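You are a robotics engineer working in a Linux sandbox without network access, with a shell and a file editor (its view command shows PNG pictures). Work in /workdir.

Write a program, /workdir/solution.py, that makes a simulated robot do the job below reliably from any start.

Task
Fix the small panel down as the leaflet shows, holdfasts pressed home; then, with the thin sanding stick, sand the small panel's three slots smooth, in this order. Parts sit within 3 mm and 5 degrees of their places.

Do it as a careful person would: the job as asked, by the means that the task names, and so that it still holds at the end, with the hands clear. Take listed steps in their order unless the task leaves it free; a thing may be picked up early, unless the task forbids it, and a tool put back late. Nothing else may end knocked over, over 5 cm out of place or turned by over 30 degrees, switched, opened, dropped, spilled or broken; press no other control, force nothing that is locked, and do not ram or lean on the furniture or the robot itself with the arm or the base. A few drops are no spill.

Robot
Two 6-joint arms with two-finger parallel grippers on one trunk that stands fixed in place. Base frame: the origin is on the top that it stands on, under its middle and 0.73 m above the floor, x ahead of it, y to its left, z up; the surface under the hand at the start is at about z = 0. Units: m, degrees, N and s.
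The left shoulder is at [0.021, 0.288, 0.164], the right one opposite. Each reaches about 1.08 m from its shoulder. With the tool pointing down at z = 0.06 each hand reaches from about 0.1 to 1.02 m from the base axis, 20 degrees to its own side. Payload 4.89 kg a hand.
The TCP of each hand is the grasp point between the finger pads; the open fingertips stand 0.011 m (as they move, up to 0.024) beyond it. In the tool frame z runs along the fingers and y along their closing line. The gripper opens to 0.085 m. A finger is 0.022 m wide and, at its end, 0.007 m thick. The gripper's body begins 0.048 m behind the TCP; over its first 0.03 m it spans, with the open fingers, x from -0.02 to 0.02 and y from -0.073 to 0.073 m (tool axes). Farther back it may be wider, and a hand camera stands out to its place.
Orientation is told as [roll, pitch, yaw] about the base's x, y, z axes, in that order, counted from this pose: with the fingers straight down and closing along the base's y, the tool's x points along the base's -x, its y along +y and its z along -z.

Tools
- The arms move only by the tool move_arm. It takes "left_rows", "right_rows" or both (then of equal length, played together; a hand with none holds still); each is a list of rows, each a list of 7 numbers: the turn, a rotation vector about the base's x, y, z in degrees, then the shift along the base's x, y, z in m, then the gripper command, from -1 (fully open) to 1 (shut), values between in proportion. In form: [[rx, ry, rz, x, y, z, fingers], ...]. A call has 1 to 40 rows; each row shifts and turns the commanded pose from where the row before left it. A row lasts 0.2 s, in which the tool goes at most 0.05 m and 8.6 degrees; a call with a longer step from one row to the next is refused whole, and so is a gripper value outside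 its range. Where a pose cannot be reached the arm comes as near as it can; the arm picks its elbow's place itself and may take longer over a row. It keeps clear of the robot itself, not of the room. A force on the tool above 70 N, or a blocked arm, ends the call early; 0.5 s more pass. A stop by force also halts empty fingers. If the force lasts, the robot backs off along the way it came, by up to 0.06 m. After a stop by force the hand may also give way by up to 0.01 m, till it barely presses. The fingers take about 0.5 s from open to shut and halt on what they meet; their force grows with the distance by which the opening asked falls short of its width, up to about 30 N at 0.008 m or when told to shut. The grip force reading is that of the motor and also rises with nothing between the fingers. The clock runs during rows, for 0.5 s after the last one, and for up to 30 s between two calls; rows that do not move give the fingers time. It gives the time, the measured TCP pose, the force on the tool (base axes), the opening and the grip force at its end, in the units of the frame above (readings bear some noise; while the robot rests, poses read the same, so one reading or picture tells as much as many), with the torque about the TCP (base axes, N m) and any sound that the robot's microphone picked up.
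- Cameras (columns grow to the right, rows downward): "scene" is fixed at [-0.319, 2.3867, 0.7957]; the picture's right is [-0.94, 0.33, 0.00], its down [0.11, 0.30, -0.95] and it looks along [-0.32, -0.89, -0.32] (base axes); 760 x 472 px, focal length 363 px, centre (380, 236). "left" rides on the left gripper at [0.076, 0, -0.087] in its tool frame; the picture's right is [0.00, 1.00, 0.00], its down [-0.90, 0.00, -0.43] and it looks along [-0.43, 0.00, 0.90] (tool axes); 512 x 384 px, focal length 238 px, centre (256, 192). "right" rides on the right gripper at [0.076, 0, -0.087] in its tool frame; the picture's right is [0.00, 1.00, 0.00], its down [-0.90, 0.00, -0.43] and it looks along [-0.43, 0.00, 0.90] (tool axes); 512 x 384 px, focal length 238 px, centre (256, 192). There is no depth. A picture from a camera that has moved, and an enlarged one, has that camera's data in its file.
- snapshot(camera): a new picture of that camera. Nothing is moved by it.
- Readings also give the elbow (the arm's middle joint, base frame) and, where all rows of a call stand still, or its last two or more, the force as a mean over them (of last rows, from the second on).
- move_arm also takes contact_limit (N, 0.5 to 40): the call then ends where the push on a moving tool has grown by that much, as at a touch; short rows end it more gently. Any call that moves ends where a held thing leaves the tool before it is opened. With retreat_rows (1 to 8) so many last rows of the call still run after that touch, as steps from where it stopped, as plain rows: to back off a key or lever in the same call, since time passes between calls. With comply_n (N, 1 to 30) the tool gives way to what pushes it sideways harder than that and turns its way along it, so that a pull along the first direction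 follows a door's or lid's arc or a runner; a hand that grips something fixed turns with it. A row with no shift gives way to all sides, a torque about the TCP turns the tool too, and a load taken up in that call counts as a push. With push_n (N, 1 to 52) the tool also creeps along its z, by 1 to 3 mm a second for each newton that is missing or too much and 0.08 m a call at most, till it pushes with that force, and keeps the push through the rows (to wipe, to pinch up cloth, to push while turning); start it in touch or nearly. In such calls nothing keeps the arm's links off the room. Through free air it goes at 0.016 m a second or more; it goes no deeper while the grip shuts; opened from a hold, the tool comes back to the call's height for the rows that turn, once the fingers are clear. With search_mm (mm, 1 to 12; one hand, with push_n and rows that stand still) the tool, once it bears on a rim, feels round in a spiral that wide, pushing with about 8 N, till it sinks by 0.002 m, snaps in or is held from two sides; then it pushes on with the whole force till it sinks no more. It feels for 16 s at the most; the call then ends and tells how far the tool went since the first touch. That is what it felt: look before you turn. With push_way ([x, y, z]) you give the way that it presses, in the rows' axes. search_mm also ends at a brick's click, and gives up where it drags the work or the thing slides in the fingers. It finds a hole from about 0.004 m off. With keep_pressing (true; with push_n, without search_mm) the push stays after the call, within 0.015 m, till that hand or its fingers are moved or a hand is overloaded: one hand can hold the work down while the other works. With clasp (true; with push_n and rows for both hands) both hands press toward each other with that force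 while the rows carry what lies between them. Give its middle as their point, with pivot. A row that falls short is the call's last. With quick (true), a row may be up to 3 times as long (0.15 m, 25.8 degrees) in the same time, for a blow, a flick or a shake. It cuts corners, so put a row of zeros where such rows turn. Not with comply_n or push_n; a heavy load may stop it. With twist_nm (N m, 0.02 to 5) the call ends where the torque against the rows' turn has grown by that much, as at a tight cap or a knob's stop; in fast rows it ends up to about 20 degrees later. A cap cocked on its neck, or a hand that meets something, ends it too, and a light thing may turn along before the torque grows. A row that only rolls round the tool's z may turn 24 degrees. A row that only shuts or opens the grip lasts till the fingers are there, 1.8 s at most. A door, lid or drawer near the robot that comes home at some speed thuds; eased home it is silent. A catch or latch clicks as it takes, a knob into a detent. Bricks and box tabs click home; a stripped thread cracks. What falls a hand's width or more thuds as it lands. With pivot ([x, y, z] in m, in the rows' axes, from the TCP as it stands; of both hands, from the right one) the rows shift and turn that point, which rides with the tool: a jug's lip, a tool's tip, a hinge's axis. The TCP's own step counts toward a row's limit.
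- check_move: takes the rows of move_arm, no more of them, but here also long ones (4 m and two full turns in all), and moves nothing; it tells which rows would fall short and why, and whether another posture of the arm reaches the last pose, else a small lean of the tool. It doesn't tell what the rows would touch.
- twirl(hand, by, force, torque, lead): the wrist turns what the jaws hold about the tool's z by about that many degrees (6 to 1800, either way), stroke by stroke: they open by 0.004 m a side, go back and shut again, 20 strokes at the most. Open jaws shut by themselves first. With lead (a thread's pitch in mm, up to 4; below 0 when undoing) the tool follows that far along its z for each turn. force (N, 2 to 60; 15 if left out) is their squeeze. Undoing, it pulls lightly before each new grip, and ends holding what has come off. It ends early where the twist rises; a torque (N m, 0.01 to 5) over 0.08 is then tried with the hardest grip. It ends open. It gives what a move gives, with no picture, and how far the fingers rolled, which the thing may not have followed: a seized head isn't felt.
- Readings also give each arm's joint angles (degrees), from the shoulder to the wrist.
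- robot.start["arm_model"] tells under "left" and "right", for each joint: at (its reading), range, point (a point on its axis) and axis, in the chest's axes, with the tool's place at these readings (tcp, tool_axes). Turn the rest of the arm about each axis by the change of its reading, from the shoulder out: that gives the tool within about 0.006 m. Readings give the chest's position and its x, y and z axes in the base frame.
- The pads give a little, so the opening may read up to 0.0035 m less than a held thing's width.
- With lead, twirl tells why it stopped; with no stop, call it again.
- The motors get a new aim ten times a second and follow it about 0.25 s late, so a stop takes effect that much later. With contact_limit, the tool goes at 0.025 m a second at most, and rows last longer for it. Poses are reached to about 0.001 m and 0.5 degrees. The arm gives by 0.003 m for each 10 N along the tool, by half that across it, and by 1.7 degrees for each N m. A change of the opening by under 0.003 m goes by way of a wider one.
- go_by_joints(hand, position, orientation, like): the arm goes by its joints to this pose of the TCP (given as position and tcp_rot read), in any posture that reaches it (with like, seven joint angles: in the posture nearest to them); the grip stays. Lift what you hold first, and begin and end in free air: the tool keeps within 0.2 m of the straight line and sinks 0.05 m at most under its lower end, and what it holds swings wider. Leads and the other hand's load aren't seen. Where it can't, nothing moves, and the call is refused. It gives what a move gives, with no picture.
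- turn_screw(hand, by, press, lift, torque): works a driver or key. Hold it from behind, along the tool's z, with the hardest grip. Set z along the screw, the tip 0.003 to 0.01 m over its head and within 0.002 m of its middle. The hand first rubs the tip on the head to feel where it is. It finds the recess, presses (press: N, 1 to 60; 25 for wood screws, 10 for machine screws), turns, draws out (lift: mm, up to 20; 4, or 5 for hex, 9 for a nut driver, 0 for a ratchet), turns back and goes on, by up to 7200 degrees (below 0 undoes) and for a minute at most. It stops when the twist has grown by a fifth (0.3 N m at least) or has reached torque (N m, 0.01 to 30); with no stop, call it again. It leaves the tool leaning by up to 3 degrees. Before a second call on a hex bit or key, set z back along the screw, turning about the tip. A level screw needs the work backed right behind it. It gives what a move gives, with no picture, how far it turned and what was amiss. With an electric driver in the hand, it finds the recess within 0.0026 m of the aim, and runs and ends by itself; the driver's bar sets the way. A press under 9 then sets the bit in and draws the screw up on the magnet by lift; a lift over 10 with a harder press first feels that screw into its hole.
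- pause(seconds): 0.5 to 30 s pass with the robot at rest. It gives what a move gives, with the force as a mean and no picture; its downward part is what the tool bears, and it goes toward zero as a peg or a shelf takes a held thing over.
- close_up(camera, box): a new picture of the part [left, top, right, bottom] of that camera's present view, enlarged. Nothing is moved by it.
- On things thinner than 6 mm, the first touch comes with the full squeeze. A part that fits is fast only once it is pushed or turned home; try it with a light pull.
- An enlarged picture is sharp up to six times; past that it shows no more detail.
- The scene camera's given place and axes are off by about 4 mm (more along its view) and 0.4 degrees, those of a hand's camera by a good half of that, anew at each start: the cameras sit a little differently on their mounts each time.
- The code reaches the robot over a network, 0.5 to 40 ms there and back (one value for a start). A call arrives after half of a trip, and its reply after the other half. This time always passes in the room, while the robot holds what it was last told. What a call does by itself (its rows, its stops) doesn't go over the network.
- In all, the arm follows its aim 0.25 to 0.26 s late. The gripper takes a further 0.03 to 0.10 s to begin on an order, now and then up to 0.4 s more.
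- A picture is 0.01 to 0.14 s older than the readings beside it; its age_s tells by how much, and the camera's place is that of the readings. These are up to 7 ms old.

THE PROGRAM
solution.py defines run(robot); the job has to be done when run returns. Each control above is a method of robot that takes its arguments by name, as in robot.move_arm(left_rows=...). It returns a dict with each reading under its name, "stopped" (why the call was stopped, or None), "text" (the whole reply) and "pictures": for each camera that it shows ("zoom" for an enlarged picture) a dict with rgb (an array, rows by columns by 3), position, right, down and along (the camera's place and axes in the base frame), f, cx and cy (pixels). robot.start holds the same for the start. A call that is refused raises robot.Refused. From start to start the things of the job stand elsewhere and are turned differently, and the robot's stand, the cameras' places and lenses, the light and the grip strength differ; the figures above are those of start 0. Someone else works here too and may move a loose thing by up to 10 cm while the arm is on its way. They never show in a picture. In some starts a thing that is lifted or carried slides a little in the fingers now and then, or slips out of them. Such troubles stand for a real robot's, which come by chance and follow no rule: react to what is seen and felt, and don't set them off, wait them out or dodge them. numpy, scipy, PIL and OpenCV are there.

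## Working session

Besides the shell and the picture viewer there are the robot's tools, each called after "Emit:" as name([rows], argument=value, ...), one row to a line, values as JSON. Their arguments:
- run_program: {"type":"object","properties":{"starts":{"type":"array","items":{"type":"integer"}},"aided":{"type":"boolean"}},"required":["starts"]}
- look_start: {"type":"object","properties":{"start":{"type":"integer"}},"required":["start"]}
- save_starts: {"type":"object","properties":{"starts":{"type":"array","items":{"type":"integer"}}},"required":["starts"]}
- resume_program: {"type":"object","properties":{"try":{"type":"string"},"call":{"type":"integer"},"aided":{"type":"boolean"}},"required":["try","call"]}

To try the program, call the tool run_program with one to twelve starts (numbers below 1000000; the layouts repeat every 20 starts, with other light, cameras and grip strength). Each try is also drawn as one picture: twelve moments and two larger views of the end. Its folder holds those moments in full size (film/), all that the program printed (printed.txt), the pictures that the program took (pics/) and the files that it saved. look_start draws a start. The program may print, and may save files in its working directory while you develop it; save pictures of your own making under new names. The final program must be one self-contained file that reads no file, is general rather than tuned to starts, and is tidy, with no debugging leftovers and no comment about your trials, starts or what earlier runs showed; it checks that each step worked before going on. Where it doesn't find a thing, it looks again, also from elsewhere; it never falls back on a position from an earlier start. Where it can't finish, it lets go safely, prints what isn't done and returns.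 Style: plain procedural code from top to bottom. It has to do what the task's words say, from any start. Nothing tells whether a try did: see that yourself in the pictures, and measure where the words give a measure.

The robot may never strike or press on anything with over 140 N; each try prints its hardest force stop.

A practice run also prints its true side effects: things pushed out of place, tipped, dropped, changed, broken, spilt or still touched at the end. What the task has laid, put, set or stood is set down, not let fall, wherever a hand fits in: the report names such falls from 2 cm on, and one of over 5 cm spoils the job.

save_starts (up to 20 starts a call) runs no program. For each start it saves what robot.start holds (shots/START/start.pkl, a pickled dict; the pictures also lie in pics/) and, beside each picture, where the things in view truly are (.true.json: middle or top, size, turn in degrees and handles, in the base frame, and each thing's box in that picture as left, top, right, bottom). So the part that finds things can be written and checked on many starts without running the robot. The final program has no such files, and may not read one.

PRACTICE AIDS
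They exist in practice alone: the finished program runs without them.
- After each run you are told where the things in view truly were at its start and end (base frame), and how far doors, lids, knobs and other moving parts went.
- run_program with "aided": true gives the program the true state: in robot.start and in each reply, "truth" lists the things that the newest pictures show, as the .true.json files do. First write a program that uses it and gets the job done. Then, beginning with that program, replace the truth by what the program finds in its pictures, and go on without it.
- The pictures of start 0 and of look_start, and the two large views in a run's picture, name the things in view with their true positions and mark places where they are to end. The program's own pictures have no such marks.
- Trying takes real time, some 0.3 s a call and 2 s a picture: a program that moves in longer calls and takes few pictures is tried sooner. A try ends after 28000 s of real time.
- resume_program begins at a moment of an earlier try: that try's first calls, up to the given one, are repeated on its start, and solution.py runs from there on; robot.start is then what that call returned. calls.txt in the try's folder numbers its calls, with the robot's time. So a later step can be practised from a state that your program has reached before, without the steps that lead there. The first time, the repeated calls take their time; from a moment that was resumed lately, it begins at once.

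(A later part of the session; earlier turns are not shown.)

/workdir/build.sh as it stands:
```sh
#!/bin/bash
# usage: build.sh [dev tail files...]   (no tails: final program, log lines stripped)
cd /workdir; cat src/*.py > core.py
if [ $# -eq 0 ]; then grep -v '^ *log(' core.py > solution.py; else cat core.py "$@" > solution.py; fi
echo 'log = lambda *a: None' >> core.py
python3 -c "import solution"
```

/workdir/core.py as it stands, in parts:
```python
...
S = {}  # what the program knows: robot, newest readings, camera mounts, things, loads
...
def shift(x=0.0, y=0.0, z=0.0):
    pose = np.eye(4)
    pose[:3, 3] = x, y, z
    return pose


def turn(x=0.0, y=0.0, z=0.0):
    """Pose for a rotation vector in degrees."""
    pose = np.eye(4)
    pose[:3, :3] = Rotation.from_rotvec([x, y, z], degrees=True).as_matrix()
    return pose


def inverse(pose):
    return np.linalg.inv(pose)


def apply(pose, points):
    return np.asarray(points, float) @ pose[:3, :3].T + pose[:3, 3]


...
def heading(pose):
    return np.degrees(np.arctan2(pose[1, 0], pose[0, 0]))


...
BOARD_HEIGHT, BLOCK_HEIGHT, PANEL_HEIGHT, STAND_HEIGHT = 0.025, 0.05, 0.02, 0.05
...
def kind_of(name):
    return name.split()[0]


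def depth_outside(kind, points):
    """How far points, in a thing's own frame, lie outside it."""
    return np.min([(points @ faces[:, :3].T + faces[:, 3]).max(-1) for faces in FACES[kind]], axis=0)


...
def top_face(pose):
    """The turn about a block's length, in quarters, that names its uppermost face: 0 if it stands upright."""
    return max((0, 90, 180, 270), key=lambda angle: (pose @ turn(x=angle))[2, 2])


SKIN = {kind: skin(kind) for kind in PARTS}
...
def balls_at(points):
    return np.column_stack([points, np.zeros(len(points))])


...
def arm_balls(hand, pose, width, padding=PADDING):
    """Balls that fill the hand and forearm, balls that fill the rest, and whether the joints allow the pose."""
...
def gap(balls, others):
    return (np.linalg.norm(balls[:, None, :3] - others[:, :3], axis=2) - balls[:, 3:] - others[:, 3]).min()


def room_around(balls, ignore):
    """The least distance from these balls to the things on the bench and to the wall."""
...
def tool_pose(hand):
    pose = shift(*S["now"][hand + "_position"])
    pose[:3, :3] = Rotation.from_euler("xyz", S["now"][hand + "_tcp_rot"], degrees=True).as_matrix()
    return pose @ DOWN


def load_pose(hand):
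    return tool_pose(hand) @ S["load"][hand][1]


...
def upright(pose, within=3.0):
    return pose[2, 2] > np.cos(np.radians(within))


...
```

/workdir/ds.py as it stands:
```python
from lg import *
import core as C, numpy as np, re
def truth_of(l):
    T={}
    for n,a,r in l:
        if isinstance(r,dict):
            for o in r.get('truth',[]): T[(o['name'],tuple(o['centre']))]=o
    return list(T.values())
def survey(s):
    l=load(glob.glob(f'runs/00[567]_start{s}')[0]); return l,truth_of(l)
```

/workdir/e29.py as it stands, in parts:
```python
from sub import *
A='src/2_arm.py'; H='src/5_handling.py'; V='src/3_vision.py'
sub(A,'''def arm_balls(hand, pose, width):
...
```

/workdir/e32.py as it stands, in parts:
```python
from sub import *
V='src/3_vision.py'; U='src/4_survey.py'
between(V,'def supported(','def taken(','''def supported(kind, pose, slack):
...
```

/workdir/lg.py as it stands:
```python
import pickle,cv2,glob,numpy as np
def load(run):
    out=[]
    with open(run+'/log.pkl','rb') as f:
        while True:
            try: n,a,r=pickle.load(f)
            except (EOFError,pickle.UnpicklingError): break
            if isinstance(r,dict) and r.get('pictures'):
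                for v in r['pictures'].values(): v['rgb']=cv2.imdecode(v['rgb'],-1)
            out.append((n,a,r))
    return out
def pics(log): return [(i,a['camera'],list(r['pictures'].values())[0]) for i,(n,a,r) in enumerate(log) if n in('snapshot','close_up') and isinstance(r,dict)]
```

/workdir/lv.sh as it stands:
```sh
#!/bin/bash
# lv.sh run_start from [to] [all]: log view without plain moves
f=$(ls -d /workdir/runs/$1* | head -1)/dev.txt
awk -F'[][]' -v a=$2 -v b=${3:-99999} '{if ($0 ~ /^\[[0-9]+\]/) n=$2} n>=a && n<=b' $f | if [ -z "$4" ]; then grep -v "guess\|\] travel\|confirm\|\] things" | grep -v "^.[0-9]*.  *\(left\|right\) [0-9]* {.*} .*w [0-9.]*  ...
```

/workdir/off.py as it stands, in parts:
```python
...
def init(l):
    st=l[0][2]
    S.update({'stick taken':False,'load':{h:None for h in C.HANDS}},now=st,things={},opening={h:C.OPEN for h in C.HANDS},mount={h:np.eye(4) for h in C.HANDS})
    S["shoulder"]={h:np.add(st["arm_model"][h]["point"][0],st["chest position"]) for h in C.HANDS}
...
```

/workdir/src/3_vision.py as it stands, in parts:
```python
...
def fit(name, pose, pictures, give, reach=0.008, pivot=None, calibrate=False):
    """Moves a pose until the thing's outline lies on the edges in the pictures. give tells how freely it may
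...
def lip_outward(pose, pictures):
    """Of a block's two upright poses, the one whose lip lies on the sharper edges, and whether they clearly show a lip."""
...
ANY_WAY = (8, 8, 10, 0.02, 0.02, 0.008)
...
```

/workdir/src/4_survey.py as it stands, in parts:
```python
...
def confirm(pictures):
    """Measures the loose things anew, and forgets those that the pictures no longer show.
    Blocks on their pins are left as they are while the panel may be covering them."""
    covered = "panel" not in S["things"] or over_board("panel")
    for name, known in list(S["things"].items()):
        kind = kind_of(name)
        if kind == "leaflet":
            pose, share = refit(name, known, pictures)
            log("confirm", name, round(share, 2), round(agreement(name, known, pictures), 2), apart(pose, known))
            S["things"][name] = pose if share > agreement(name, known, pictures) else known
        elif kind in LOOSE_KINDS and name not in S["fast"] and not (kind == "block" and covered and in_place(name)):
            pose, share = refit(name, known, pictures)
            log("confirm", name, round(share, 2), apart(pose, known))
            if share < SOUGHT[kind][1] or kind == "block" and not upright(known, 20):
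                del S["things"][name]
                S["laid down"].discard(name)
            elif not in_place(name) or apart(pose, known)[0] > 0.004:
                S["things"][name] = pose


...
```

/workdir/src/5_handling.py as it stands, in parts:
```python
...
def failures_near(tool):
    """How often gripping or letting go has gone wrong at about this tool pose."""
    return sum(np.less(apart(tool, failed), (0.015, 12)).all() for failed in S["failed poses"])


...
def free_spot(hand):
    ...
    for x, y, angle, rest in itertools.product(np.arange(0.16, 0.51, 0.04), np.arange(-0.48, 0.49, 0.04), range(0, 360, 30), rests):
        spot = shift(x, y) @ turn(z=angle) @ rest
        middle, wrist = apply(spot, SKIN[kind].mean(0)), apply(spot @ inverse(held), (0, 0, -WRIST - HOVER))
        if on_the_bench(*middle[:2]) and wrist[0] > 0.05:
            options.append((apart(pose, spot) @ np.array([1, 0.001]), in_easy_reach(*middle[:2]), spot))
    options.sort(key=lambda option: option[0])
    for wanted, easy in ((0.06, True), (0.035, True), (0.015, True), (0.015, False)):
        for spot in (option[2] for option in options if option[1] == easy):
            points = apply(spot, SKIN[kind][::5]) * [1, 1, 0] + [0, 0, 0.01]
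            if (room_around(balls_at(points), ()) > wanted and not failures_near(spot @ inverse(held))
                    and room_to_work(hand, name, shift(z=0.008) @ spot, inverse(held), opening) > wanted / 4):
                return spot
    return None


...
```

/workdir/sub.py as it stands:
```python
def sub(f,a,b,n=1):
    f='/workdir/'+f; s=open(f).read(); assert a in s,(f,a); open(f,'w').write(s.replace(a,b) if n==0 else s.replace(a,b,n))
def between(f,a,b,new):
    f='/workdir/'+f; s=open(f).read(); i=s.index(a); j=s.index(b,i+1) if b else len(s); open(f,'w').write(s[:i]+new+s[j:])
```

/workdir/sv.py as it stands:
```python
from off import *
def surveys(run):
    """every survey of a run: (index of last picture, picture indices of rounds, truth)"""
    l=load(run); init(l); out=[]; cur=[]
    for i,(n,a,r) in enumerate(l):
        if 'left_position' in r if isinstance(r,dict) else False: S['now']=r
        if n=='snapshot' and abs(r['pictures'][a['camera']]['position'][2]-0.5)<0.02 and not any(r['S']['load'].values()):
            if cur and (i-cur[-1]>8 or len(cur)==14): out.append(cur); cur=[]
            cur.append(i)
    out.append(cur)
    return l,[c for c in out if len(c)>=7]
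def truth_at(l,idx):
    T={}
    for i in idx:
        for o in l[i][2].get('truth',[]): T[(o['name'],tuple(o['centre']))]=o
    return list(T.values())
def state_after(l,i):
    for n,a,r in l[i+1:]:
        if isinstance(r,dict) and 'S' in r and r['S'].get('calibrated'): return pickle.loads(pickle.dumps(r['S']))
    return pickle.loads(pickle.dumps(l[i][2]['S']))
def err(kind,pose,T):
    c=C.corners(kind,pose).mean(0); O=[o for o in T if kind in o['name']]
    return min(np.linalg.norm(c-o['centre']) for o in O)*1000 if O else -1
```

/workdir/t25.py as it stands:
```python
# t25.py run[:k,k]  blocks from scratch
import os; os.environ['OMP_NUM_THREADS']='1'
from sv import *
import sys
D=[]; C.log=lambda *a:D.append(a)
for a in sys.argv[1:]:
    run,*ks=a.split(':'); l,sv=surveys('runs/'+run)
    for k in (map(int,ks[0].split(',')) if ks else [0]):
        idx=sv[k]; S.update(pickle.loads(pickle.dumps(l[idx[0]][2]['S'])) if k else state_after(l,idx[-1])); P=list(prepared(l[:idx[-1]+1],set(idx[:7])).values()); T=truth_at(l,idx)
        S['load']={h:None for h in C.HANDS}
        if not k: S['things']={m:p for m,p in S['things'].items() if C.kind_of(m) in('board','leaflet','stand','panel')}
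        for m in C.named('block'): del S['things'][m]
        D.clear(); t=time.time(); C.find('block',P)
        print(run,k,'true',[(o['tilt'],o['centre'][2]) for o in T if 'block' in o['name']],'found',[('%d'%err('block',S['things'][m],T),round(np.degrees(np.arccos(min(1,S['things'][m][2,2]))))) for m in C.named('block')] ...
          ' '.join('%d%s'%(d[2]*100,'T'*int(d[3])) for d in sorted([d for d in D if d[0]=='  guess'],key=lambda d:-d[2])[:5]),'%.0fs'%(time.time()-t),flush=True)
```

```bash
cd /workdir && python3 - <<'E'
from off import *
l=load('runs/027_start30'); init(l)
for i in (227,229,230):
    r=l[i][2]; print(i,[x for x in r['text'].split('\n') if x.startswith(('right','heard','stop','the'))], [(t['name'],t['centre'],t['yaw'],t['tilt']) for t in r.get('truth',[])])
S.update(l[225][2]['S']); S['now']=l[229][2]
p=C.tool_pose('right'); print(p); o,inn,ok=C.arm_balls('right',p,0.056)
print('low',(o[:,2]-o[:,3]).min(), 'self',C.gap(o[o[:,3]>0.01][:-12],inn), C.apply(C.load_pose('right'),C.SKIN['block'])[:,2].min())
for n,q in S['things'].items():
    d=C.depth_outside(C.kind_of(n),C.apply(C.inverse(q),o[:,:3]))-o[:,3]; e=C.depth_outside(C.kind_of(n),C.apply(C.inverse(q)@C.load_pose('right'),C.SKIN['block']))
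    print(n,q[:3,3],round(d.min(),3),o[d.argmin()],round(e.min(),3))
E
grep -A3 -h "\] lay down" runs/02[0-7]*/dev.txt runs/01[89]*/dev.txt | grep "lay down\|contact_limit': 6" | sed 's/  */ /g' | awk '/lay down/{z=$0;next}{print z, "|", $2,$6,$7,$8,$9}' | cut -c1-110 | tail -50
```

```text
227 ['right_position: [0.1994, -0.1987, 0.1104]', 'right_tcp_rot: [-55.5, -0.5, -59.1]', 'right_contact_force: [0.7, 0.5, -3.0]', 'right_mean force: [0.03, 0.25, -2.73]', 'right_wrist_torque: [0.04, -0.03, -0.02]', 'right_grip_width: 0.0563', 'right_finger_force: 28.2', 'right_joint angles: [28.9, 9.8, 0.0, 120.4, 74.7, 91.8, 89.3]', 'right_elbow: [0.1218, -0.3785, 0.5828]', "right joints allow a turn about the tool's z of: [80.0, -260.0]"] [('bearer block', [0.178, -0.212, 0.093], -150.0, 123), ('bearer block', [0.262, -0.331, 0.032], 164.0, 0), ('small panel', [0.374, 0.492, 0.01], 71.0, 0), ('holdfast', [0.456, -0.41, 0.009], 158.0, 90), ('holdfast', [0.604, -0.216, 0.009], -134.0, 90), ('thin sanding stick', [0.454, -0.155, 0.108], 64.0, 90), ('tool stand', [0.441, -0.229, 0.025], -91.0, 0)]
229 ['right_position: [0.1981, -0.1985, 0.0721]', 'right_tcp_rot: [-55.5, -0.4, -59.1]', 'right_contact_force: [0.4, -1.0, -2.7]', 'right_wrist_torque: [0.0, -0.05, 0.02]', 'right_grip_width: 0.0561', 'right_finger_force: 27.7', 'right_joint angles: [29.0, 13.8, 0.0, 122.8, 81.2, 91.8, 89.3]', 'right_elbow: [0.1462, -0.3652, 0.5785]', "right joints allow a turn about the tool's z of: [80.0, -260.0]", "stopped in row 10 (right hand): the force on the tool changed by as much as was asked; the commanded pose now lies on the row's line, as far along as the tool got"] [('bearer block', [0.177, -0.213, 0.055], -151.0, 124), ('bearer block', [0.262, -0.331, 0.032], 163.0, 0), ('small panel', [0.374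, 0.492, 0.01], 71.0, 0), ('holdfast', [0.456, -0.41, 0.009], 158.0, 90), ('holdfast', [0.604, -0.216, 0.009], -134.0, 90), ('thin sanding stick', [0.454, -0.155, 0.108], 64.0, 90), ('tool stand', [0.441, -0.229, 0.025], -91.0, 0)]
230 ['right_position: [0.1981, -0.1985, 0.0721]', 'right_tcp_rot: [-55.5, -0.4, -59.1]', 'right_contact_force: [-0.2, 0.0, 0.8]', 'right_mean force: [0.01, -0.11, -0.34]', 'right_wrist_torque: [-0.03, 0.02, -0.01]', 'right_grip_width: 0.0723', 'right_finger_force: 0.0', 'right_joint angles: [29.0, 13.8, 0.0, 122.8, 81.2, 91.8, 89.3]', 'right_elbow: [0.1462, -0.3652, 0.5785]', "right joints allow a turn about the tool's z of: [80.0, -260.0]"] [('bearer block', [0.174, -0.22, 0.026], -159.0, 163), ('bearer block', [0.262, -0.331, 0.032], 163.0, 0), ('small panel', [0.374, 0.492, 0.01], 71.0, 0), ('holdfast', [0.456, -0.41, 0.009], 158.0, 90), ('holdfast', [0.604, -0.216, 0.009], -134.0, 90), ('thin sanding stick', [0.454, -0.155, 0.108], 64.0, 90), ('tool stand', [0.441, -0.229, 0.025], -91.0, 0)]
[[-0.5135  0.489  -0.7051  0.1981]
 [ 0.858   0.2859 -0.4266 -0.1985]
 [-0.007  -0.8241 -0.5664  0.0721]
 [ 0.      0.      0.      1.    ]]
low 0.03177327534962938 self 0.14247867071741743 0.02086012905194263
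board [0.3351 0.0964 0.025 ] 0.06 [ 0.279  -0.1501  0.0726  0.017 ] 0.048
leaflet [0.663  0.1615 0.    ] 0.214 [ 0.3899 -0.0825  0.2262  0.044 ] 0.28
leaflet 2 [ 0.6442 -0.7272  0.    ] 0.228 [ 0.3808 -0.2338  0.2916  0.062 ] 0.278
stand [ 0.4414 -0.2301  0.    ] 0.061 [ 0.2968 -0.1388  0.1514  0.04  ] 0.141
panel [0.3738 0.4926 0.    ] 0.335 [ 0.3899 -0.0825  0.2262  0.044 ] 0.487
block [ 0.2613 -0.3323  0.    ] 0.043 [ 0.2273 -0.1893  0.0538  0.004 ] 0.001
holdfast [ 0.5008 -0.3625  0.0065] 0.191 [ 0.3808 -0.2338  0.2916  0.062 ] 0.204
holdfast 2 [ 0.5762 -0.1576  0.0065] 0.188 [ 0.3808 -0.2338  0.2916  0.062 ] 0.25
stick [ 0.4539 -0.1556  0.0088] 0.02 [ 0.3808 -0.2338  0.2916  0.062 ] 0.19
[1040] lay down [ 0.36 -0.4 0. ] | right [ 0.3606 -0.3998 0.0475]
[1088] lay down [ 0.36 -0.4 0. ] | right [ 0.3599 -0.3993 0.0467]
[1255] lay down [0.36 0.48 0. ] | left [0.3832 0.5039 0.0442] F
[1324] lay down [0.36 0.48 0. ] | left [0.3536 0.4464 0.0382] F
[1389] lay down [0.36 0.48 0. ] | left [0.3525 0.4471 0.0418] F
[1460] lay down [0.36 0.48 0. ] | left [0.3532 0.4462 0.0403] F
[1530] lay down [0.36 0.48 0. ] | left [0.3525 0.4471 0.0243] F
[1600] lay down [0.36 0.48 0. ] | left [0.3516 0.4465 0.0405] F
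[1672] lay down [0.36 0.48 0. ] | left [0.353 0.4455 0.0243] F
[1743] lay down [0.36 0.48 0.0001] | left [0.3531 0.4467 0.0242] F
[67] lay down [ 0.32 -0.24 0.01] | right [ 0.3899 -0.2402 0.0251]
[199] lay down [0.36 0.4 0. ] | left [0.36 0.4328 0.025 ]
[69] lay down [ 0.32 -0.16 0.01] | right [ 0.3186 -0.2311 0.0285]
[121] lay down [0.48 0.48 0.0161] | left [0.4581 0.485 0.0507] F
[138] lay down [ 0.36 -0.16 0.01] | left [ 0.3021 -0.1928 0.027
[655] lay down [0.36 0.48 0. ] | left [0.3868 0.4955 0.0489] F
[725] lay down [0.36 0.48 0.0007] | left [0.3944 0.4718 0.0532] F
[797] lay down [0.36 0.48 0.0004] | left [0.3933 0.4891 0.0443] F
[869] lay down [0.36 0.48 0. ] | left [0.3957 0.4736 0.0472] F
[939] lay down [0.36 0.48 0. ] | left [0.3357 0.5045 0.0467] F
[1010] lay down [0.36 0.48 0.0004] | left [0.3348 0.5049 0.0511] F
[1082] lay down [0.36 0.48 0. ] | left [0.337 0.505 0.0457] F
[67] lay down [ 0.32 -0.24 0.01] | right [ 0.3924 -0.24 0.0249]
[67] lay down [ 0.32 -0.16 0.01] | right [ 0.3179 -0.2317 0.0257]
[120] lay down [ 0.32 -0.16 0.0516] | left [ 0.3196 -0.1601 0.0721]
[163] lay down [ 0.28 -0.16 0.0516] | right [ 0.2777 -0.1609 0.05
[258] lay down [ 0.28 -0.2 0.0516] | right [ 0.2971 -0.1894 0.0507]
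[340] lay down [ 0.28 -0.16 0.0161] | right [ 0.281 -0.1624 0.0566]
[758] lay down [ 0.36 -0.12 0.0063] | right [ 0.2104 -0.1238 0.0519]
[66] lay down [ 0.36 -0.16 0.01] | right [ 0.2998 -0.1961 0.0257]
[175] lay down [ 0.2 -0.2 0.0516] | left [ 0.1983 -0.2015 0.0734]
[225] lay down [ 0.2 -0.2 0.0516] | right [ 0.1981 -0.1985 0.0721]
[614] lay down [ 0.24 -0.16 0. ] | right [ 0.2434 -0.1612 0.0719]
[734] lay down [ 0.28 -0.16 0. ] | right [ 0.2827 -0.1588 0.06
[820] lay down [ 0.28 -0.16 0. ] | right [ 0.2797 -0.1581 0.065
[904] lay down [ 0.28 -0.16 0. ] | right [ 0.2776 -0.1605 0.065
[985] lay down [ 0.28 -0.16 0. ] | right [ 0.2796 -0.1602 0.0648]
[1069] lay down [ 0.28 -0.16 0. ] | right [ 0.2777 -0.1611 0.065
[1151] lay down [ 0.28 -0.16 0. ] | right [ 0.2785 -0.1588 0.0646]
[175] lay down [ 0.32 -0.28 0.0161] | right [ 0.3187 -0.2819 0.0575]
[475] lay down [0.48 0.24 0.0102] | left [0.4823 0.3126 0.0257] F
[642] lay down [ 0.24 -0.24 0.0075] | right [ 0.343 -0.299 0.0287]
[122] lay down [ 0.26 -0.38 0.008] | right [ 0.3379 -0.3759 0.0293]
[128] lay down [ 0.382 -0.1473 0.008 ] | left [ 0.3188 -0.1829 0.0251]
[70] lay down [ 0.3 -0.14 0.008] | right [ 0.298 -0.212 0.0253]
[70] lay down [ 0.382 -0.1473 0.008 ] | right [ 0.3205 -0.1843 0.0251]
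[240] lay down [ 0.48 -0.4 0.0117] | right [ 0.403 -0.3977 0.0282]
[70] lay down [ 0.32 -0.24 0.0108] | right [ 0.3939 -0.2408 0.0254]
[161] lay down [ 0.28 -0.4 0.0114] | right [ 0.3427 -0.3638 0.0249]
[70] lay down [ 0.36 -0.16 0.0106] | right [ 0.2979 -0.1967 0.0249]
```

```bash
cd /workdir && grep -l "^\[120\] lay down" runs/02*/dev.txt; R=$(dirname $(grep -l "^\[120\] lay down" runs/02*/dev.txt | head -1)); ./lv.sh $(basename $R) 116 126 all | cut -c1-150; python3 - $R <<'E'
from off import *
import sys
l=load(sys.argv[1]); init(l)
i=[k for k in range(120,130) if l[k][1].get('contact_limit')][0]
print([(t['name'],t['centre'],t['yaw'],t['tilt']) for t in l[i][2].get('truth',[]) if 'block' in t['name']])
S.update(l[120][2]['S']); S['now']=l[i][2]; h='left'
p=C.tool_pose(h); o,inn,ok=C.arm_balls(h,p,0.056)
print('low',(o[:,2]-o[:,3]).min(), 'self',C.gap(o[o[:,3]>0.01][:-12],inn), C.apply(C.load_pose(h),C.SKIN['block'])[:,2].min())
for n,q in S['things'].items():
    d=C.depth_outside(C.kind_of(n),C.apply(C.inverse(q),o[:,:3]))-o[:,3]; e=C.depth_outside(C.kind_of(n),C.apply(C.inverse(q)@C.load_pose(h),C.SKIN['block']))
    print(n,q[:3,3],round(d.min(),3),o[d.argmin()],round(e.min(),3))
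print({k:len(v) for k,v in C.SKIN.items()})
E
```

```text
runs/025_start30/dev.txt
[116] left 3 {} [0.3314 0.0918 0.0796] F [ 0.3 -0.7 0. ] w 0.0746 
[117] before closing 0.98
[118] left 4 {} [0.3314 0.0919 0.0796] F [ 0.6 -0.4 0.1] w 0.0559 
[119] left 5 {} [0.3305 0.0914 0.1048] F [ 0.2 -0.2 -2.8] w 0.0559 
[120] in hand block 2 0.95 [ 0.0934, -0.1791, 0.1937], [-0.0005, -0.0014, -0.0007]
[120] lay down [ 0.32 -0.16 0.0516]
[121] travel left [ 0.3197 -0.161 0.11 ] margin 0.03 rows 9 top 0.13998690980162393 ends 0.05037653256632967 0.02210082312348524
[122] left 11 {} [ 0.3213 -0.1595 0.1113] F [ 1. 0.1 -2.6] w 0.0559 
[123] left 17 {'contact_limit': 6.0} [ 0.3196 -0.1601 0.0721] F [ 0.1 -0.2 -2.9] w 0.0559 ["stopped in row 10 left hand: contact's line, as far along 
[124] left 4 {} [ 0.3201 -0.1596 0.0723] F [0.2 0.2 0.9] w 0.0725 
[125] left 10 {} [ 0.3588 -0.0963 0.1226] F [-0.3 0.2 0.1] w 0.0725 
[126] travel left [0.418 0.42 0.4001] margin 0.03 rows 17 top 0.40009695139143586 ends 0.03728392706381692 0.10185227000999954
[('bearer block', [0.307, -0.182, 0.055], -121.0, 125), ('bearer block', [0.261, -0.331, 0.032], 164.0, 0)]
low 0.031842615481208675 self 0.23582216664654498 0.021658690421460514
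board [0.335  0.0964 0.025 ] 0.018 [ 0.3522 -0.1043  0.0598  0.017 ] 0.03
leaflet [0.6632 0.1614 0.    ] 0.175 [0.4093 0.1726 0.1998 0.062 ] 0.159
leaflet 2 [ 0.6445 -0.7273  0.    ] 0.323 [ 0.3098 -0.1907  0.0893  0.004 ] 0.271
stand [ 0.4411 -0.2303  0.    ] 0.021 [ 0.3597 -0.0915  0.0664  0.017 ] 0.001
panel [0.3737 0.4926 0.    ] 0.118 [0.4093 0.1726 0.1998 0.062 ] 0.442
block [ 0.2608 -0.3319  0.    ] 0.065 [ 0.3098 -0.1907  0.0893  0.004 ] 0.03
holdfast [ 0.5008 -0.3623  0.0065] 0.192 [ 0.3173 -0.1779  0.0996  0.004 ] 0.145
holdfast 2 [ 0.5761 -0.1575  0.0065] 0.178 [ 0.398  -0.1089  0.1304  0.025 ] 0.179
stick [ 0.4533 -0.1537  0.0087] 0.022 [ 0.398  -0.1089  0.1304  0.025 ] 0.048
{'board': 1059, 'block': 278, 'panel': 761, 'holdfast': 255, 'stick': 152, 'stand': 533, 'leaflet': 1660}
```

```bash
cd /workdir && cat > e33.py <<'E'
from sub import *
H='src/5_handling.py'
sub(H,'''            points = apply(spot, SKIN[kind][::5]) * [1, 1, 0] + [0, 0, 0.01]
            if (room_around(balls_at(points), ()) > wanted and not failures_near(spot @ inverse(held))
''','''            shadow = balls_at(apply(spot, SKIN[kind]) * [1, 1, 0] + [0, 0, 0.01])
            if (all(room_around(shadow[::step], ()) > wanted for step in (11, 1)) and not failures_near(spot @ inverse(held))
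''')
E
python3 e33.py; ./build.sh dev/keep.py dev/rec.py; cat > t48.py <<'E'
# list surveys with toppled blocks
from sv import *
import sys,glob
for run in sorted(glob.glob('runs/02[3-7]_start*')+glob.glob('runs/02[01]_start*')+glob.glob('runs/019_start*')):
    try: l,sv=surveys(run)
    except Exception as e: continue
    ks=[];last=None
    for k,idx in enumerate(sv):
        T=[(o['tilt'],*np.round(o['centre'],2)) for o in truth_at(l,idx) if 'block' in o['name'] and o['tilt']>3]
        if T and T!=last and len(idx)==7: ks.append('%d(%s)'%(k,'/'.join(str(t[0]) for t in T)))
        last=T
    if ks: print(run[5:],' '.join(ks),flush=True)
E
python3 t48.py
```

```text
020_start1 2(163) 18(163) 24(163)
020_start13 1(90) 2(90)
020_start18 1(90) 6(90) 8(90) 9(90) 12(90) 17(90) 19(90) 23(90) 24(90)
020_start5 1(171) 2(90)
020_start6 3(15)
021_start1 1(77) 5(90)
021_start13 1(90)
021_start18 1(25)
021_start5 1(180)
025_start30 1(163) 2(163) 3(90) 4(163) 5(90) 6(90)
027_start30 1(163) 3(163) 6(163) 7(163) 12(163) 13(163) 17(163)
027_start37 1(7)
027_start39 1(90) 2(90)
027_start51 3(70) 4(72)
```

```bash
cd /workdir && cat > blk.sh <<'E'
(python3 t25.py 020_start1:2,18,24 020_start13:1,2 020_start18:1,6,9,19 020_start5:1,2 020_start6:3 021_start1:1,5 021_start13:1 021_start18:1 021_start5:1 > v/b1.txt 2>&1 &
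python3 t25.py 025_start30:1,2,3,4,5,6 027_start30:1,3,4,6,7,12,13,17 027_start37:1 027_start39:1,2 027_start51:3,4 > v/b2.txt 2>&1; wait); cat v/b1.txt v/b2.txt | sed "s/_start/s/;s/[',]//g"
E
bash blk.sh
```

```text
020s1 2 true [(163 0.026) (0 0.057)] found [(0 0) (1 160)] 96 96T 96T 89 12s
020s1 18 true [(163 0.026) (0 0.057)] found [(0 0) (0 162)] 97 86 12T 0T 6s
020s1 24 true [(163 0.026) (0 0.057)] found [(0 0) (0 162)] 94 94T 86 12T 9s
020s13 1 true [(0 0.032) (90 0.028)] found [(1 0) (2 90)] 91 76 12T 0T 5s
020s13 2 true [(0 0.057) (90 0.028)] found [(1 0) (2 90)] 97 81 14T 5T 7s
020s18 1 true [(90 0.053) (0 0.032)] found [(0 0) (1 90)] 96 89 89T 16T 10s
020s18 6 true [(90 0.053) (0 0.032)] found [(0 0) (0 90)] 96 88 23T 16T 13s
020s18 9 true [(90 0.053) (0 0.032)] found [(0 0) (1 89)] 98 98T 89 89T 12s
020s18 19 true [(90 0.053) (0 0.032)] found [(0 0) (0 90)] 96 89 89T 28T 12s
020s5 1 true [(171 0.035) (0 0.032)] found [(0 0) (1 171)] 89 78 33T 14T 8s
020s5 2 true [(90 0.053) (0 0.032)] found [(0 0) (1 91)] 91 91T 84 84T 10s
020s6 3 true [(15 0.052) (0 0.057)] found [(1 0) (0 16)] 98 98T 88 0T 8s
021s1 1 true [(0 0.032) (77 0.056)] found [(0 77) (0 0)] 82 78 21T 0T 6s
021s1 5 true [(0 0.057) (90 0.053)] found [(0 0) (1 90)] 93 93T 87 87T 14T 15s
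021s13 1 true [(90 0.028) (0 0.032)] found [(2 0) (2 90)] 82 77 13T 0T 4s
021s18 1 true [(25 0.066) (0 0.032)] found [(0 0) (0 23)] 96 87 80T 28T 6s
021s5 1 true [(180 0.032) (0 0.032)] found [(0 0) (0 180)] 90 84 14T 12T 5s
025s30 1 true [(163 0.051) (0 0.032)] found [(0 0) (1 162)] 99 96T 87 12T 5s
025s30 2 true [(163 0.026) (0 0.032)] found [(1 0) (0 164)] 91 91T 88 33T 7s
025s30 3 true [(90 0.028) (0 0.032)] found [(0 0) (1 90)] 99 99T 85 0T 5s
025s30 4 true [(163 0.026) (0 0.032)] found [(1 162) (0 0)] 81 64 41T 28T 11s
025s30 5 true [(90 0.028) (0 0.032)] found [(1 90) (1 0)] 82 77 77T 12T 5s
025s30 6 true [(90 0.028) (0 0.032)] found [(0 0) (1 91)] 98 98T 88 17T 9s
027s30 1 true [(163 0.051) (0 0.032)] found [(1 0) (10 10)] 98 65 64T 14T 9s
027s30 3 true [(163 0.026) (0 0.032)] found [(1 0) (1 161)] 96 80 80T 14T 9s
027s30 4 true [(163 0.026) (0 0.032)] found [(1 0) (5 97)] 96 64 15T 15T 8s
027s30 6 true [(163 0.026) (0 0.032)] found [(1 0) (1 163)] 94 77 77T 16T 10s
027s30 7 true [(163 0.026) (0 0.032)] found [(0 0) (1 163)] 96 79 60T 0T 8s
027s30 12 true [(163 0.026) (0 0.032)] found [(1 0) (1 164)] 99 99T 89 25T 9s
027s30 13 true [(163 0.026) (0 0.057)] found [(0 0) (0 163)] 97 89 89T 0T 9s
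027s30 17 true [(163 0.026) (0 0.057)] found [(0 0) (1 163)] 97 97T 89 13T 9s
027s37 1 true [(7 0.067) (0 0.032)] found [(1 0) (0 7)] 98 85 0T 0T 4s
027s39 1 true [(90 0.053) (0 0.032)] found [(0 0) (1 90)] 97 87 87T 15T 7s
027s39 2 true [(90 0.053) (0 0.032)] found [(0 0) (1 90)] 98 89 14T 4T 4s
027s51 3 true [(70 0.04) (0 0.057)] found [(0 0) (9 6)] 95 67 5T 0T 9s
027s51 4 true [(72 0.039) (0 0.057)] found [(0 0) (0 73)] 95 86 0T 0T 7s
```

```bash
cd /workdir && cat > e34.py <<'E'
from sub import *
V='src/3_vision.py'
between(V,'''    middle = fit(name, fit(name, pose, pictures, ANY_WAY, 0.016)''','''    flat, flat_share = fit(name, shift(*pose[:2, 3], BOARD''','''    results = [(share + 0.2 * has_lip, pose, share)]
    pose = fit(name, fit(name, pose, pictures, ANY_WAY, 0.016)[0], pictures, ANY_WAY)[0]
    for rolls in ((0, 90, 165, 270), (60, 120, 190, 240, 300)):
        middle = shift(*apply(pose, (0, 0, BLOCK_HEIGHT / 2))) @ turn(z=heading(pose)) @ turn(y=-np.degrees(np.arcsin(pose[2, 0])))
        for flip, roll in itertools.product((0, 180), rolls):
            pose, share = fit(name, middle @ turn(z=flip) @ turn(x=roll) @ shift(z=-BLOCK_HEIGHT / 2), pictures, ANY_WAY, 0.012)
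            pose, has_lip = (pose, None) if top_face(pose) else lip_outward(pose, pictures)
            if apply(pose, SKIN["block"])[:, 2].min() > -0.004:
                results.append((share + {None: 0.03, True: 0.1, False: -0.1}[has_lip], pose, share))
        _, pose, share = max(results, key=lambda result: result[0])
        if not 0.55 < share < 0.85:
            break
''')
E
cp src/3_vision.py v/3_before34.py; python3 e34.py; ./build.sh dev/keep.py dev/rec.py; bash blk.sh
```

```text
020s1 2 true [(163 0.026) (0 0.057)] found [(0 0) (0 162)] 96 96T 96T 89 13s
020s1 18 true [(163 0.026) (0 0.057)] found [(0 0) (0 162)] 97 86 12T 0T 7s
020s1 24 true [(163 0.026) (0 0.057)] found [(0 0) (0 162)] 94 94T 86 12T 10s
020s13 1 true [(0 0.032) (90 0.028)] found [(1 0) (2 90)] 91 76 12T 0T 5s
020s13 2 true [(0 0.057) (90 0.028)] found [(1 0) (2 90)] 97 81 14T 5T 7s
020s18 1 true [(90 0.053) (0 0.032)] found [(0 0) (1 89)] 96 89 89T 16T 12s
020s18 6 true [(90 0.053) (0 0.032)] found [(0 0) (0 89)] 96 89 23T 16T 9s
020s18 9 true [(90 0.053) (0 0.032)] found [(0 0) (1 89)] 98 98T 89 89T 8s
020s18 19 true [(90 0.053) (0 0.032)] found [(0 0) (0 89)] 96 89 89T 28T 9s
020s5 1 true [(171 0.035) (0 0.032)] found [(0 0) (10 83)] 89 76 22T 14T 6s
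020s5 2 true [(90 0.053) (0 0.032)] found [(0 0) (1 91)] 91 91T 84 84T 9s
020s6 3 true [(15 0.052) (0 0.057)] found [(1 0) (0 16)] 98 98T 88 0T 10s
021s1 1 true [(0 0.032) (77 0.056)] found [(0 77) (0 0)] 81 78 21T 0T 7s
021s1 5 true [(0 0.057) (90 0.053)] found [(0 0) (0 90)] 93 93T 87 87T 14T 16s
021s13 1 true [(90 0.028) (0 0.032)] found [(2 0) (2 90)] 82 78 13T 0T 5s
021s18 1 true [(25 0.066) (0 0.032)] found [(0 0) (0 23)] 96 86 80T 28T 6s
021s5 1 true [(180 0.032) (0 0.032)] found [(0 0) (0 178)] 90 79 14T 12T 5s
025s30 1 true [(163 0.051) (0 0.032)] found [(0 0) (1 162)] 99 96T 87 12T 6s
025s30 2 true [(163 0.026) (0 0.032)] found [(1 0) (0 164)] 91 91T 88 26T 7s
025s30 3 true [(90 0.028) (0 0.032)] found [(0 0) (1 90)] 99 99T 85 0T 6s
025s30 4 true [(163 0.026) (0 0.032)] found [(1 162) (0 0)] 81 64 41T 28T 14s
025s30 5 true [(90 0.028) (0 0.032)] found [(1 90) (1 0)] 82 77 77T 12T 4s
025s30 6 true [(90 0.028) (0 0.032)] found [(0 0) (1 91)] 98 98T 88 17T 10s
027s30 1 true [(163 0.051) (0 0.032)] found [(1 0) (1 162)] 98 89 89T 14T 8s
027s30 3 true [(163 0.026) (0 0.032)] found [(1 0) (1 161)] 96 80 80T 14T 9s
027s30 4 true [(163 0.026) (0 0.032)] found [(1 0) (1 163)] 96 85 15T 15T 4s
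027s30 6 true [(163 0.026) (0 0.032)] found [(1 0) (1 163)] 94 77 77T 77T 9s
027s30 7 true [(163 0.026) (0 0.032)] found [(0 0) (1 163)] 96 79 79T 0T 7s
027s30 12 true [(163 0.026) (0 0.032)] found [(1 0) (1 164)] 99 99T 89 40T 8s
027s30 13 true [(163 0.026) (0 0.057)] found [(0 0) (0 163)] 97 89 89T 0T 12s
027s30 17 true [(163 0.026) (0 0.057)] found [(0 0) (1 163)] 97 97T 89 13T 10s
027s37 1 true [(7 0.067) (0 0.032)] found [(1 0) (0 7)] 98 85 0T 0T 4s
027s39 1 true [(90 0.053) (0 0.032)] found [(0 0) (1 90)] 97 87 87T 15T 9s
027s39 2 true [(90 0.053) (0 0.032)] found [(0 0) (1 90)] 98 89 14T 4T 6s
027s51 3 true [(70 0.04) (0 0.057)] found [(0 0) (0 70)] 95 83 5T 0T 8s
027s51 4 true [(72 0.039) (0 0.057)] found [(0 0) (0 72)] 95 87 0T 0T 7s
```

```bash
cd /workdir && sed -i 's/(60, 120, 190, 240, 300)/(60, 120, 180, 240, 300)/; s/if not 0.55 < share < 0.85:/if not 0.55 < share < 0.92:/' src/3_vision.py && ./build.sh dev/keep.py dev/rec.py; bash blk.sh | awk '{print $1,$2,$4,$6,"|",$9,$10,$11,$12,$13,$14,$NF}'
```

```text
020s1 2 [(163 (0 | [(0 0) (0 162)] 96 96T 11s
020s1 18 [(163 (0 | [(0 0) (0 162)] 97 86 8s
020s1 24 [(163 (0 | [(0 0) (0 162)] 94 94T 11s
020s13 1 [(0 (90 | [(1 0) (2 90)] 91 76 9s
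020s13 2 [(0 (90 | [(1 0) (2 91)] 97 85 9s
020s18 1 [(90 (0 | [(0 0) (1 89)] 96 89 10s
020s18 6 [(90 (0 | [(0 0) (0 89)] 96 89 9s
020s18 9 [(90 (0 | [(0 0) (1 89)] 98 98T 10s
020s18 19 [(90 (0 | [(0 0) (0 89)] 96 89 13s
020s5 1 [(171 (0 | [(0 0) (1 171)] 89 77 14s
020s5 2 [(90 (0 | [(0 0) (1 91)] 91 91T 14s
020s6 3 [(15 (0 | [(1 0) (0 16)] 98 98T 11s
021s1 1 [(0 (77 | [(0 77) (0 0)] 81 78 12s
021s1 5 [(0 (90 | [(0 0) (0 90)] 93 93T 21s
021s13 1 [(90 (0 | [(2 0) (2 91)] 82 79 7s
021s18 1 [(25 (0 | [(0 0) (0 23)] 96 86 6s
021s5 1 [(180 (0 | [(0 0) (0 180)] 90 84 10s
025s30 1 [(163 (0 | [(0 0) (1 162)] 99 96T 4s
025s30 2 [(163 (0 | [(1 0) (0 164)] 91 91T 8s
025s30 3 [(90 (0 | [(0 0) (1 90)] 99 99T 6s
025s30 4 [(163 (0 | [(1 162) (0 0)] 81 64 20s
025s30 5 [(90 (0 | [(1 90) (1 0)] 82 77 6s
025s30 6 [(90 (0 | [(0 0) (1 91)] 98 98T 8s
027s30 1 [(163 (0 | [(1 0) (1 162)] 98 89 7s
027s30 3 [(163 (0 | [(1 0) (1 162)] 96 81 14s
027s30 4 [(163 (0 | [(1 0) (1 163)] 96 85 4s
027s30 6 [(163 (0 | [(1 0) (1 163)] 94 77 18s
027s30 7 [(163 (0 | [(0 0) (1 163)] 96 79 12s
027s30 12 [(163 (0 | [(1 0) (1 164)] 99 99T 8s
027s30 13 [(163 (0 | [(0 0) (0 163)] 97 89 12s
027s30 17 [(163 (0 | [(0 0) (1 163)] 97 97T 12s
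027s37 1 [(7 (0 | [(1 0) (0 7)] 98 85 6s
027s39 1 [(90 (0 | [(0 0) (1 90)] 97 87 10s
027s39 2 [(90 (0 | [(0 0) (1 90)] 98 89 6s
027s51 3 [(70 (0 | [(0 0) (0 70)] 95 83 7s
027s51 4 [(72 (0 | [(0 0) (0 72)] 95 87 7s
```

```bash
cd /workdir && python3 - <<'E'
from sub import *
sub('src/4_survey.py','kind == "block" and not upright(known, 20):','kind == "block" and (share < 0.75 or not upright(known)):')
E
cat dev/drop.py dev/keep.py; cp -r src src_old8; ./build.sh dev/keep.py dev/drop.py dev/rec.py; df -h /workdir | tail -1
```

```text
_play = play
_drop = {}
def play(hand, poses, rest=0, **options):
    """practice only: lets go of a carried thing now and then, to exercise the recovery"""
    if not _drop:
        _drop.update(rng=np.random.default_rng(int(abs(S["robot"].start["left_position"][0]) * 1e4 + S["robot"].start["pictures"]["left"]["rgb"].sum()) % 100000), left=5, per={})
    load = S["load"][hand]
    if load and not options and len(poses) >= 6 and _drop["left"] and not S["load"][OTHER[hand]]:
        kind = kind_of(load[0])
        if _drop["per"].get(kind, 0) < 2 and _drop["rng"].random() < {"block": 0.45, "panel": 0.55, "holdfast": 0.14, "stick": 0.14}[kind]:
            _drop["left"] -= 1; _drop["per"][kind] = _drop["per"].get(kind, 0) + 1
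            cut = int(_drop["rng"].integers(2, len(poses)))
            _play(hand, poses[:cut])
            log("DROP", load[0], load_pose(hand)[:3, 3])
            S["opening"][hand] = WIDTH[kind] + 0.012
            _play(hand, [tool_pose(hand)], rest=3)
            if tool_pose(hand)[2, 3] < 0.2:
                _play(hand, line(tool_pose(hand), shift(z=0.07) @ tool_pose(hand)))
            S["opening"][hand] = 0.0
            _play(hand, [tool_pose(hand)], rest=3)
            return {"stopped": "DROPPED"}
    return _play(hand, poses, rest, **options)

import pickle
def keep(tag):
    pickle.dump({k: v for k, v in S.items() if k not in ('robot', 'now')}, open(tag + '.pkl', 'wb')); log('KEPT', tag)
/dev/vda        252G  7.6G   74G  10% /
```

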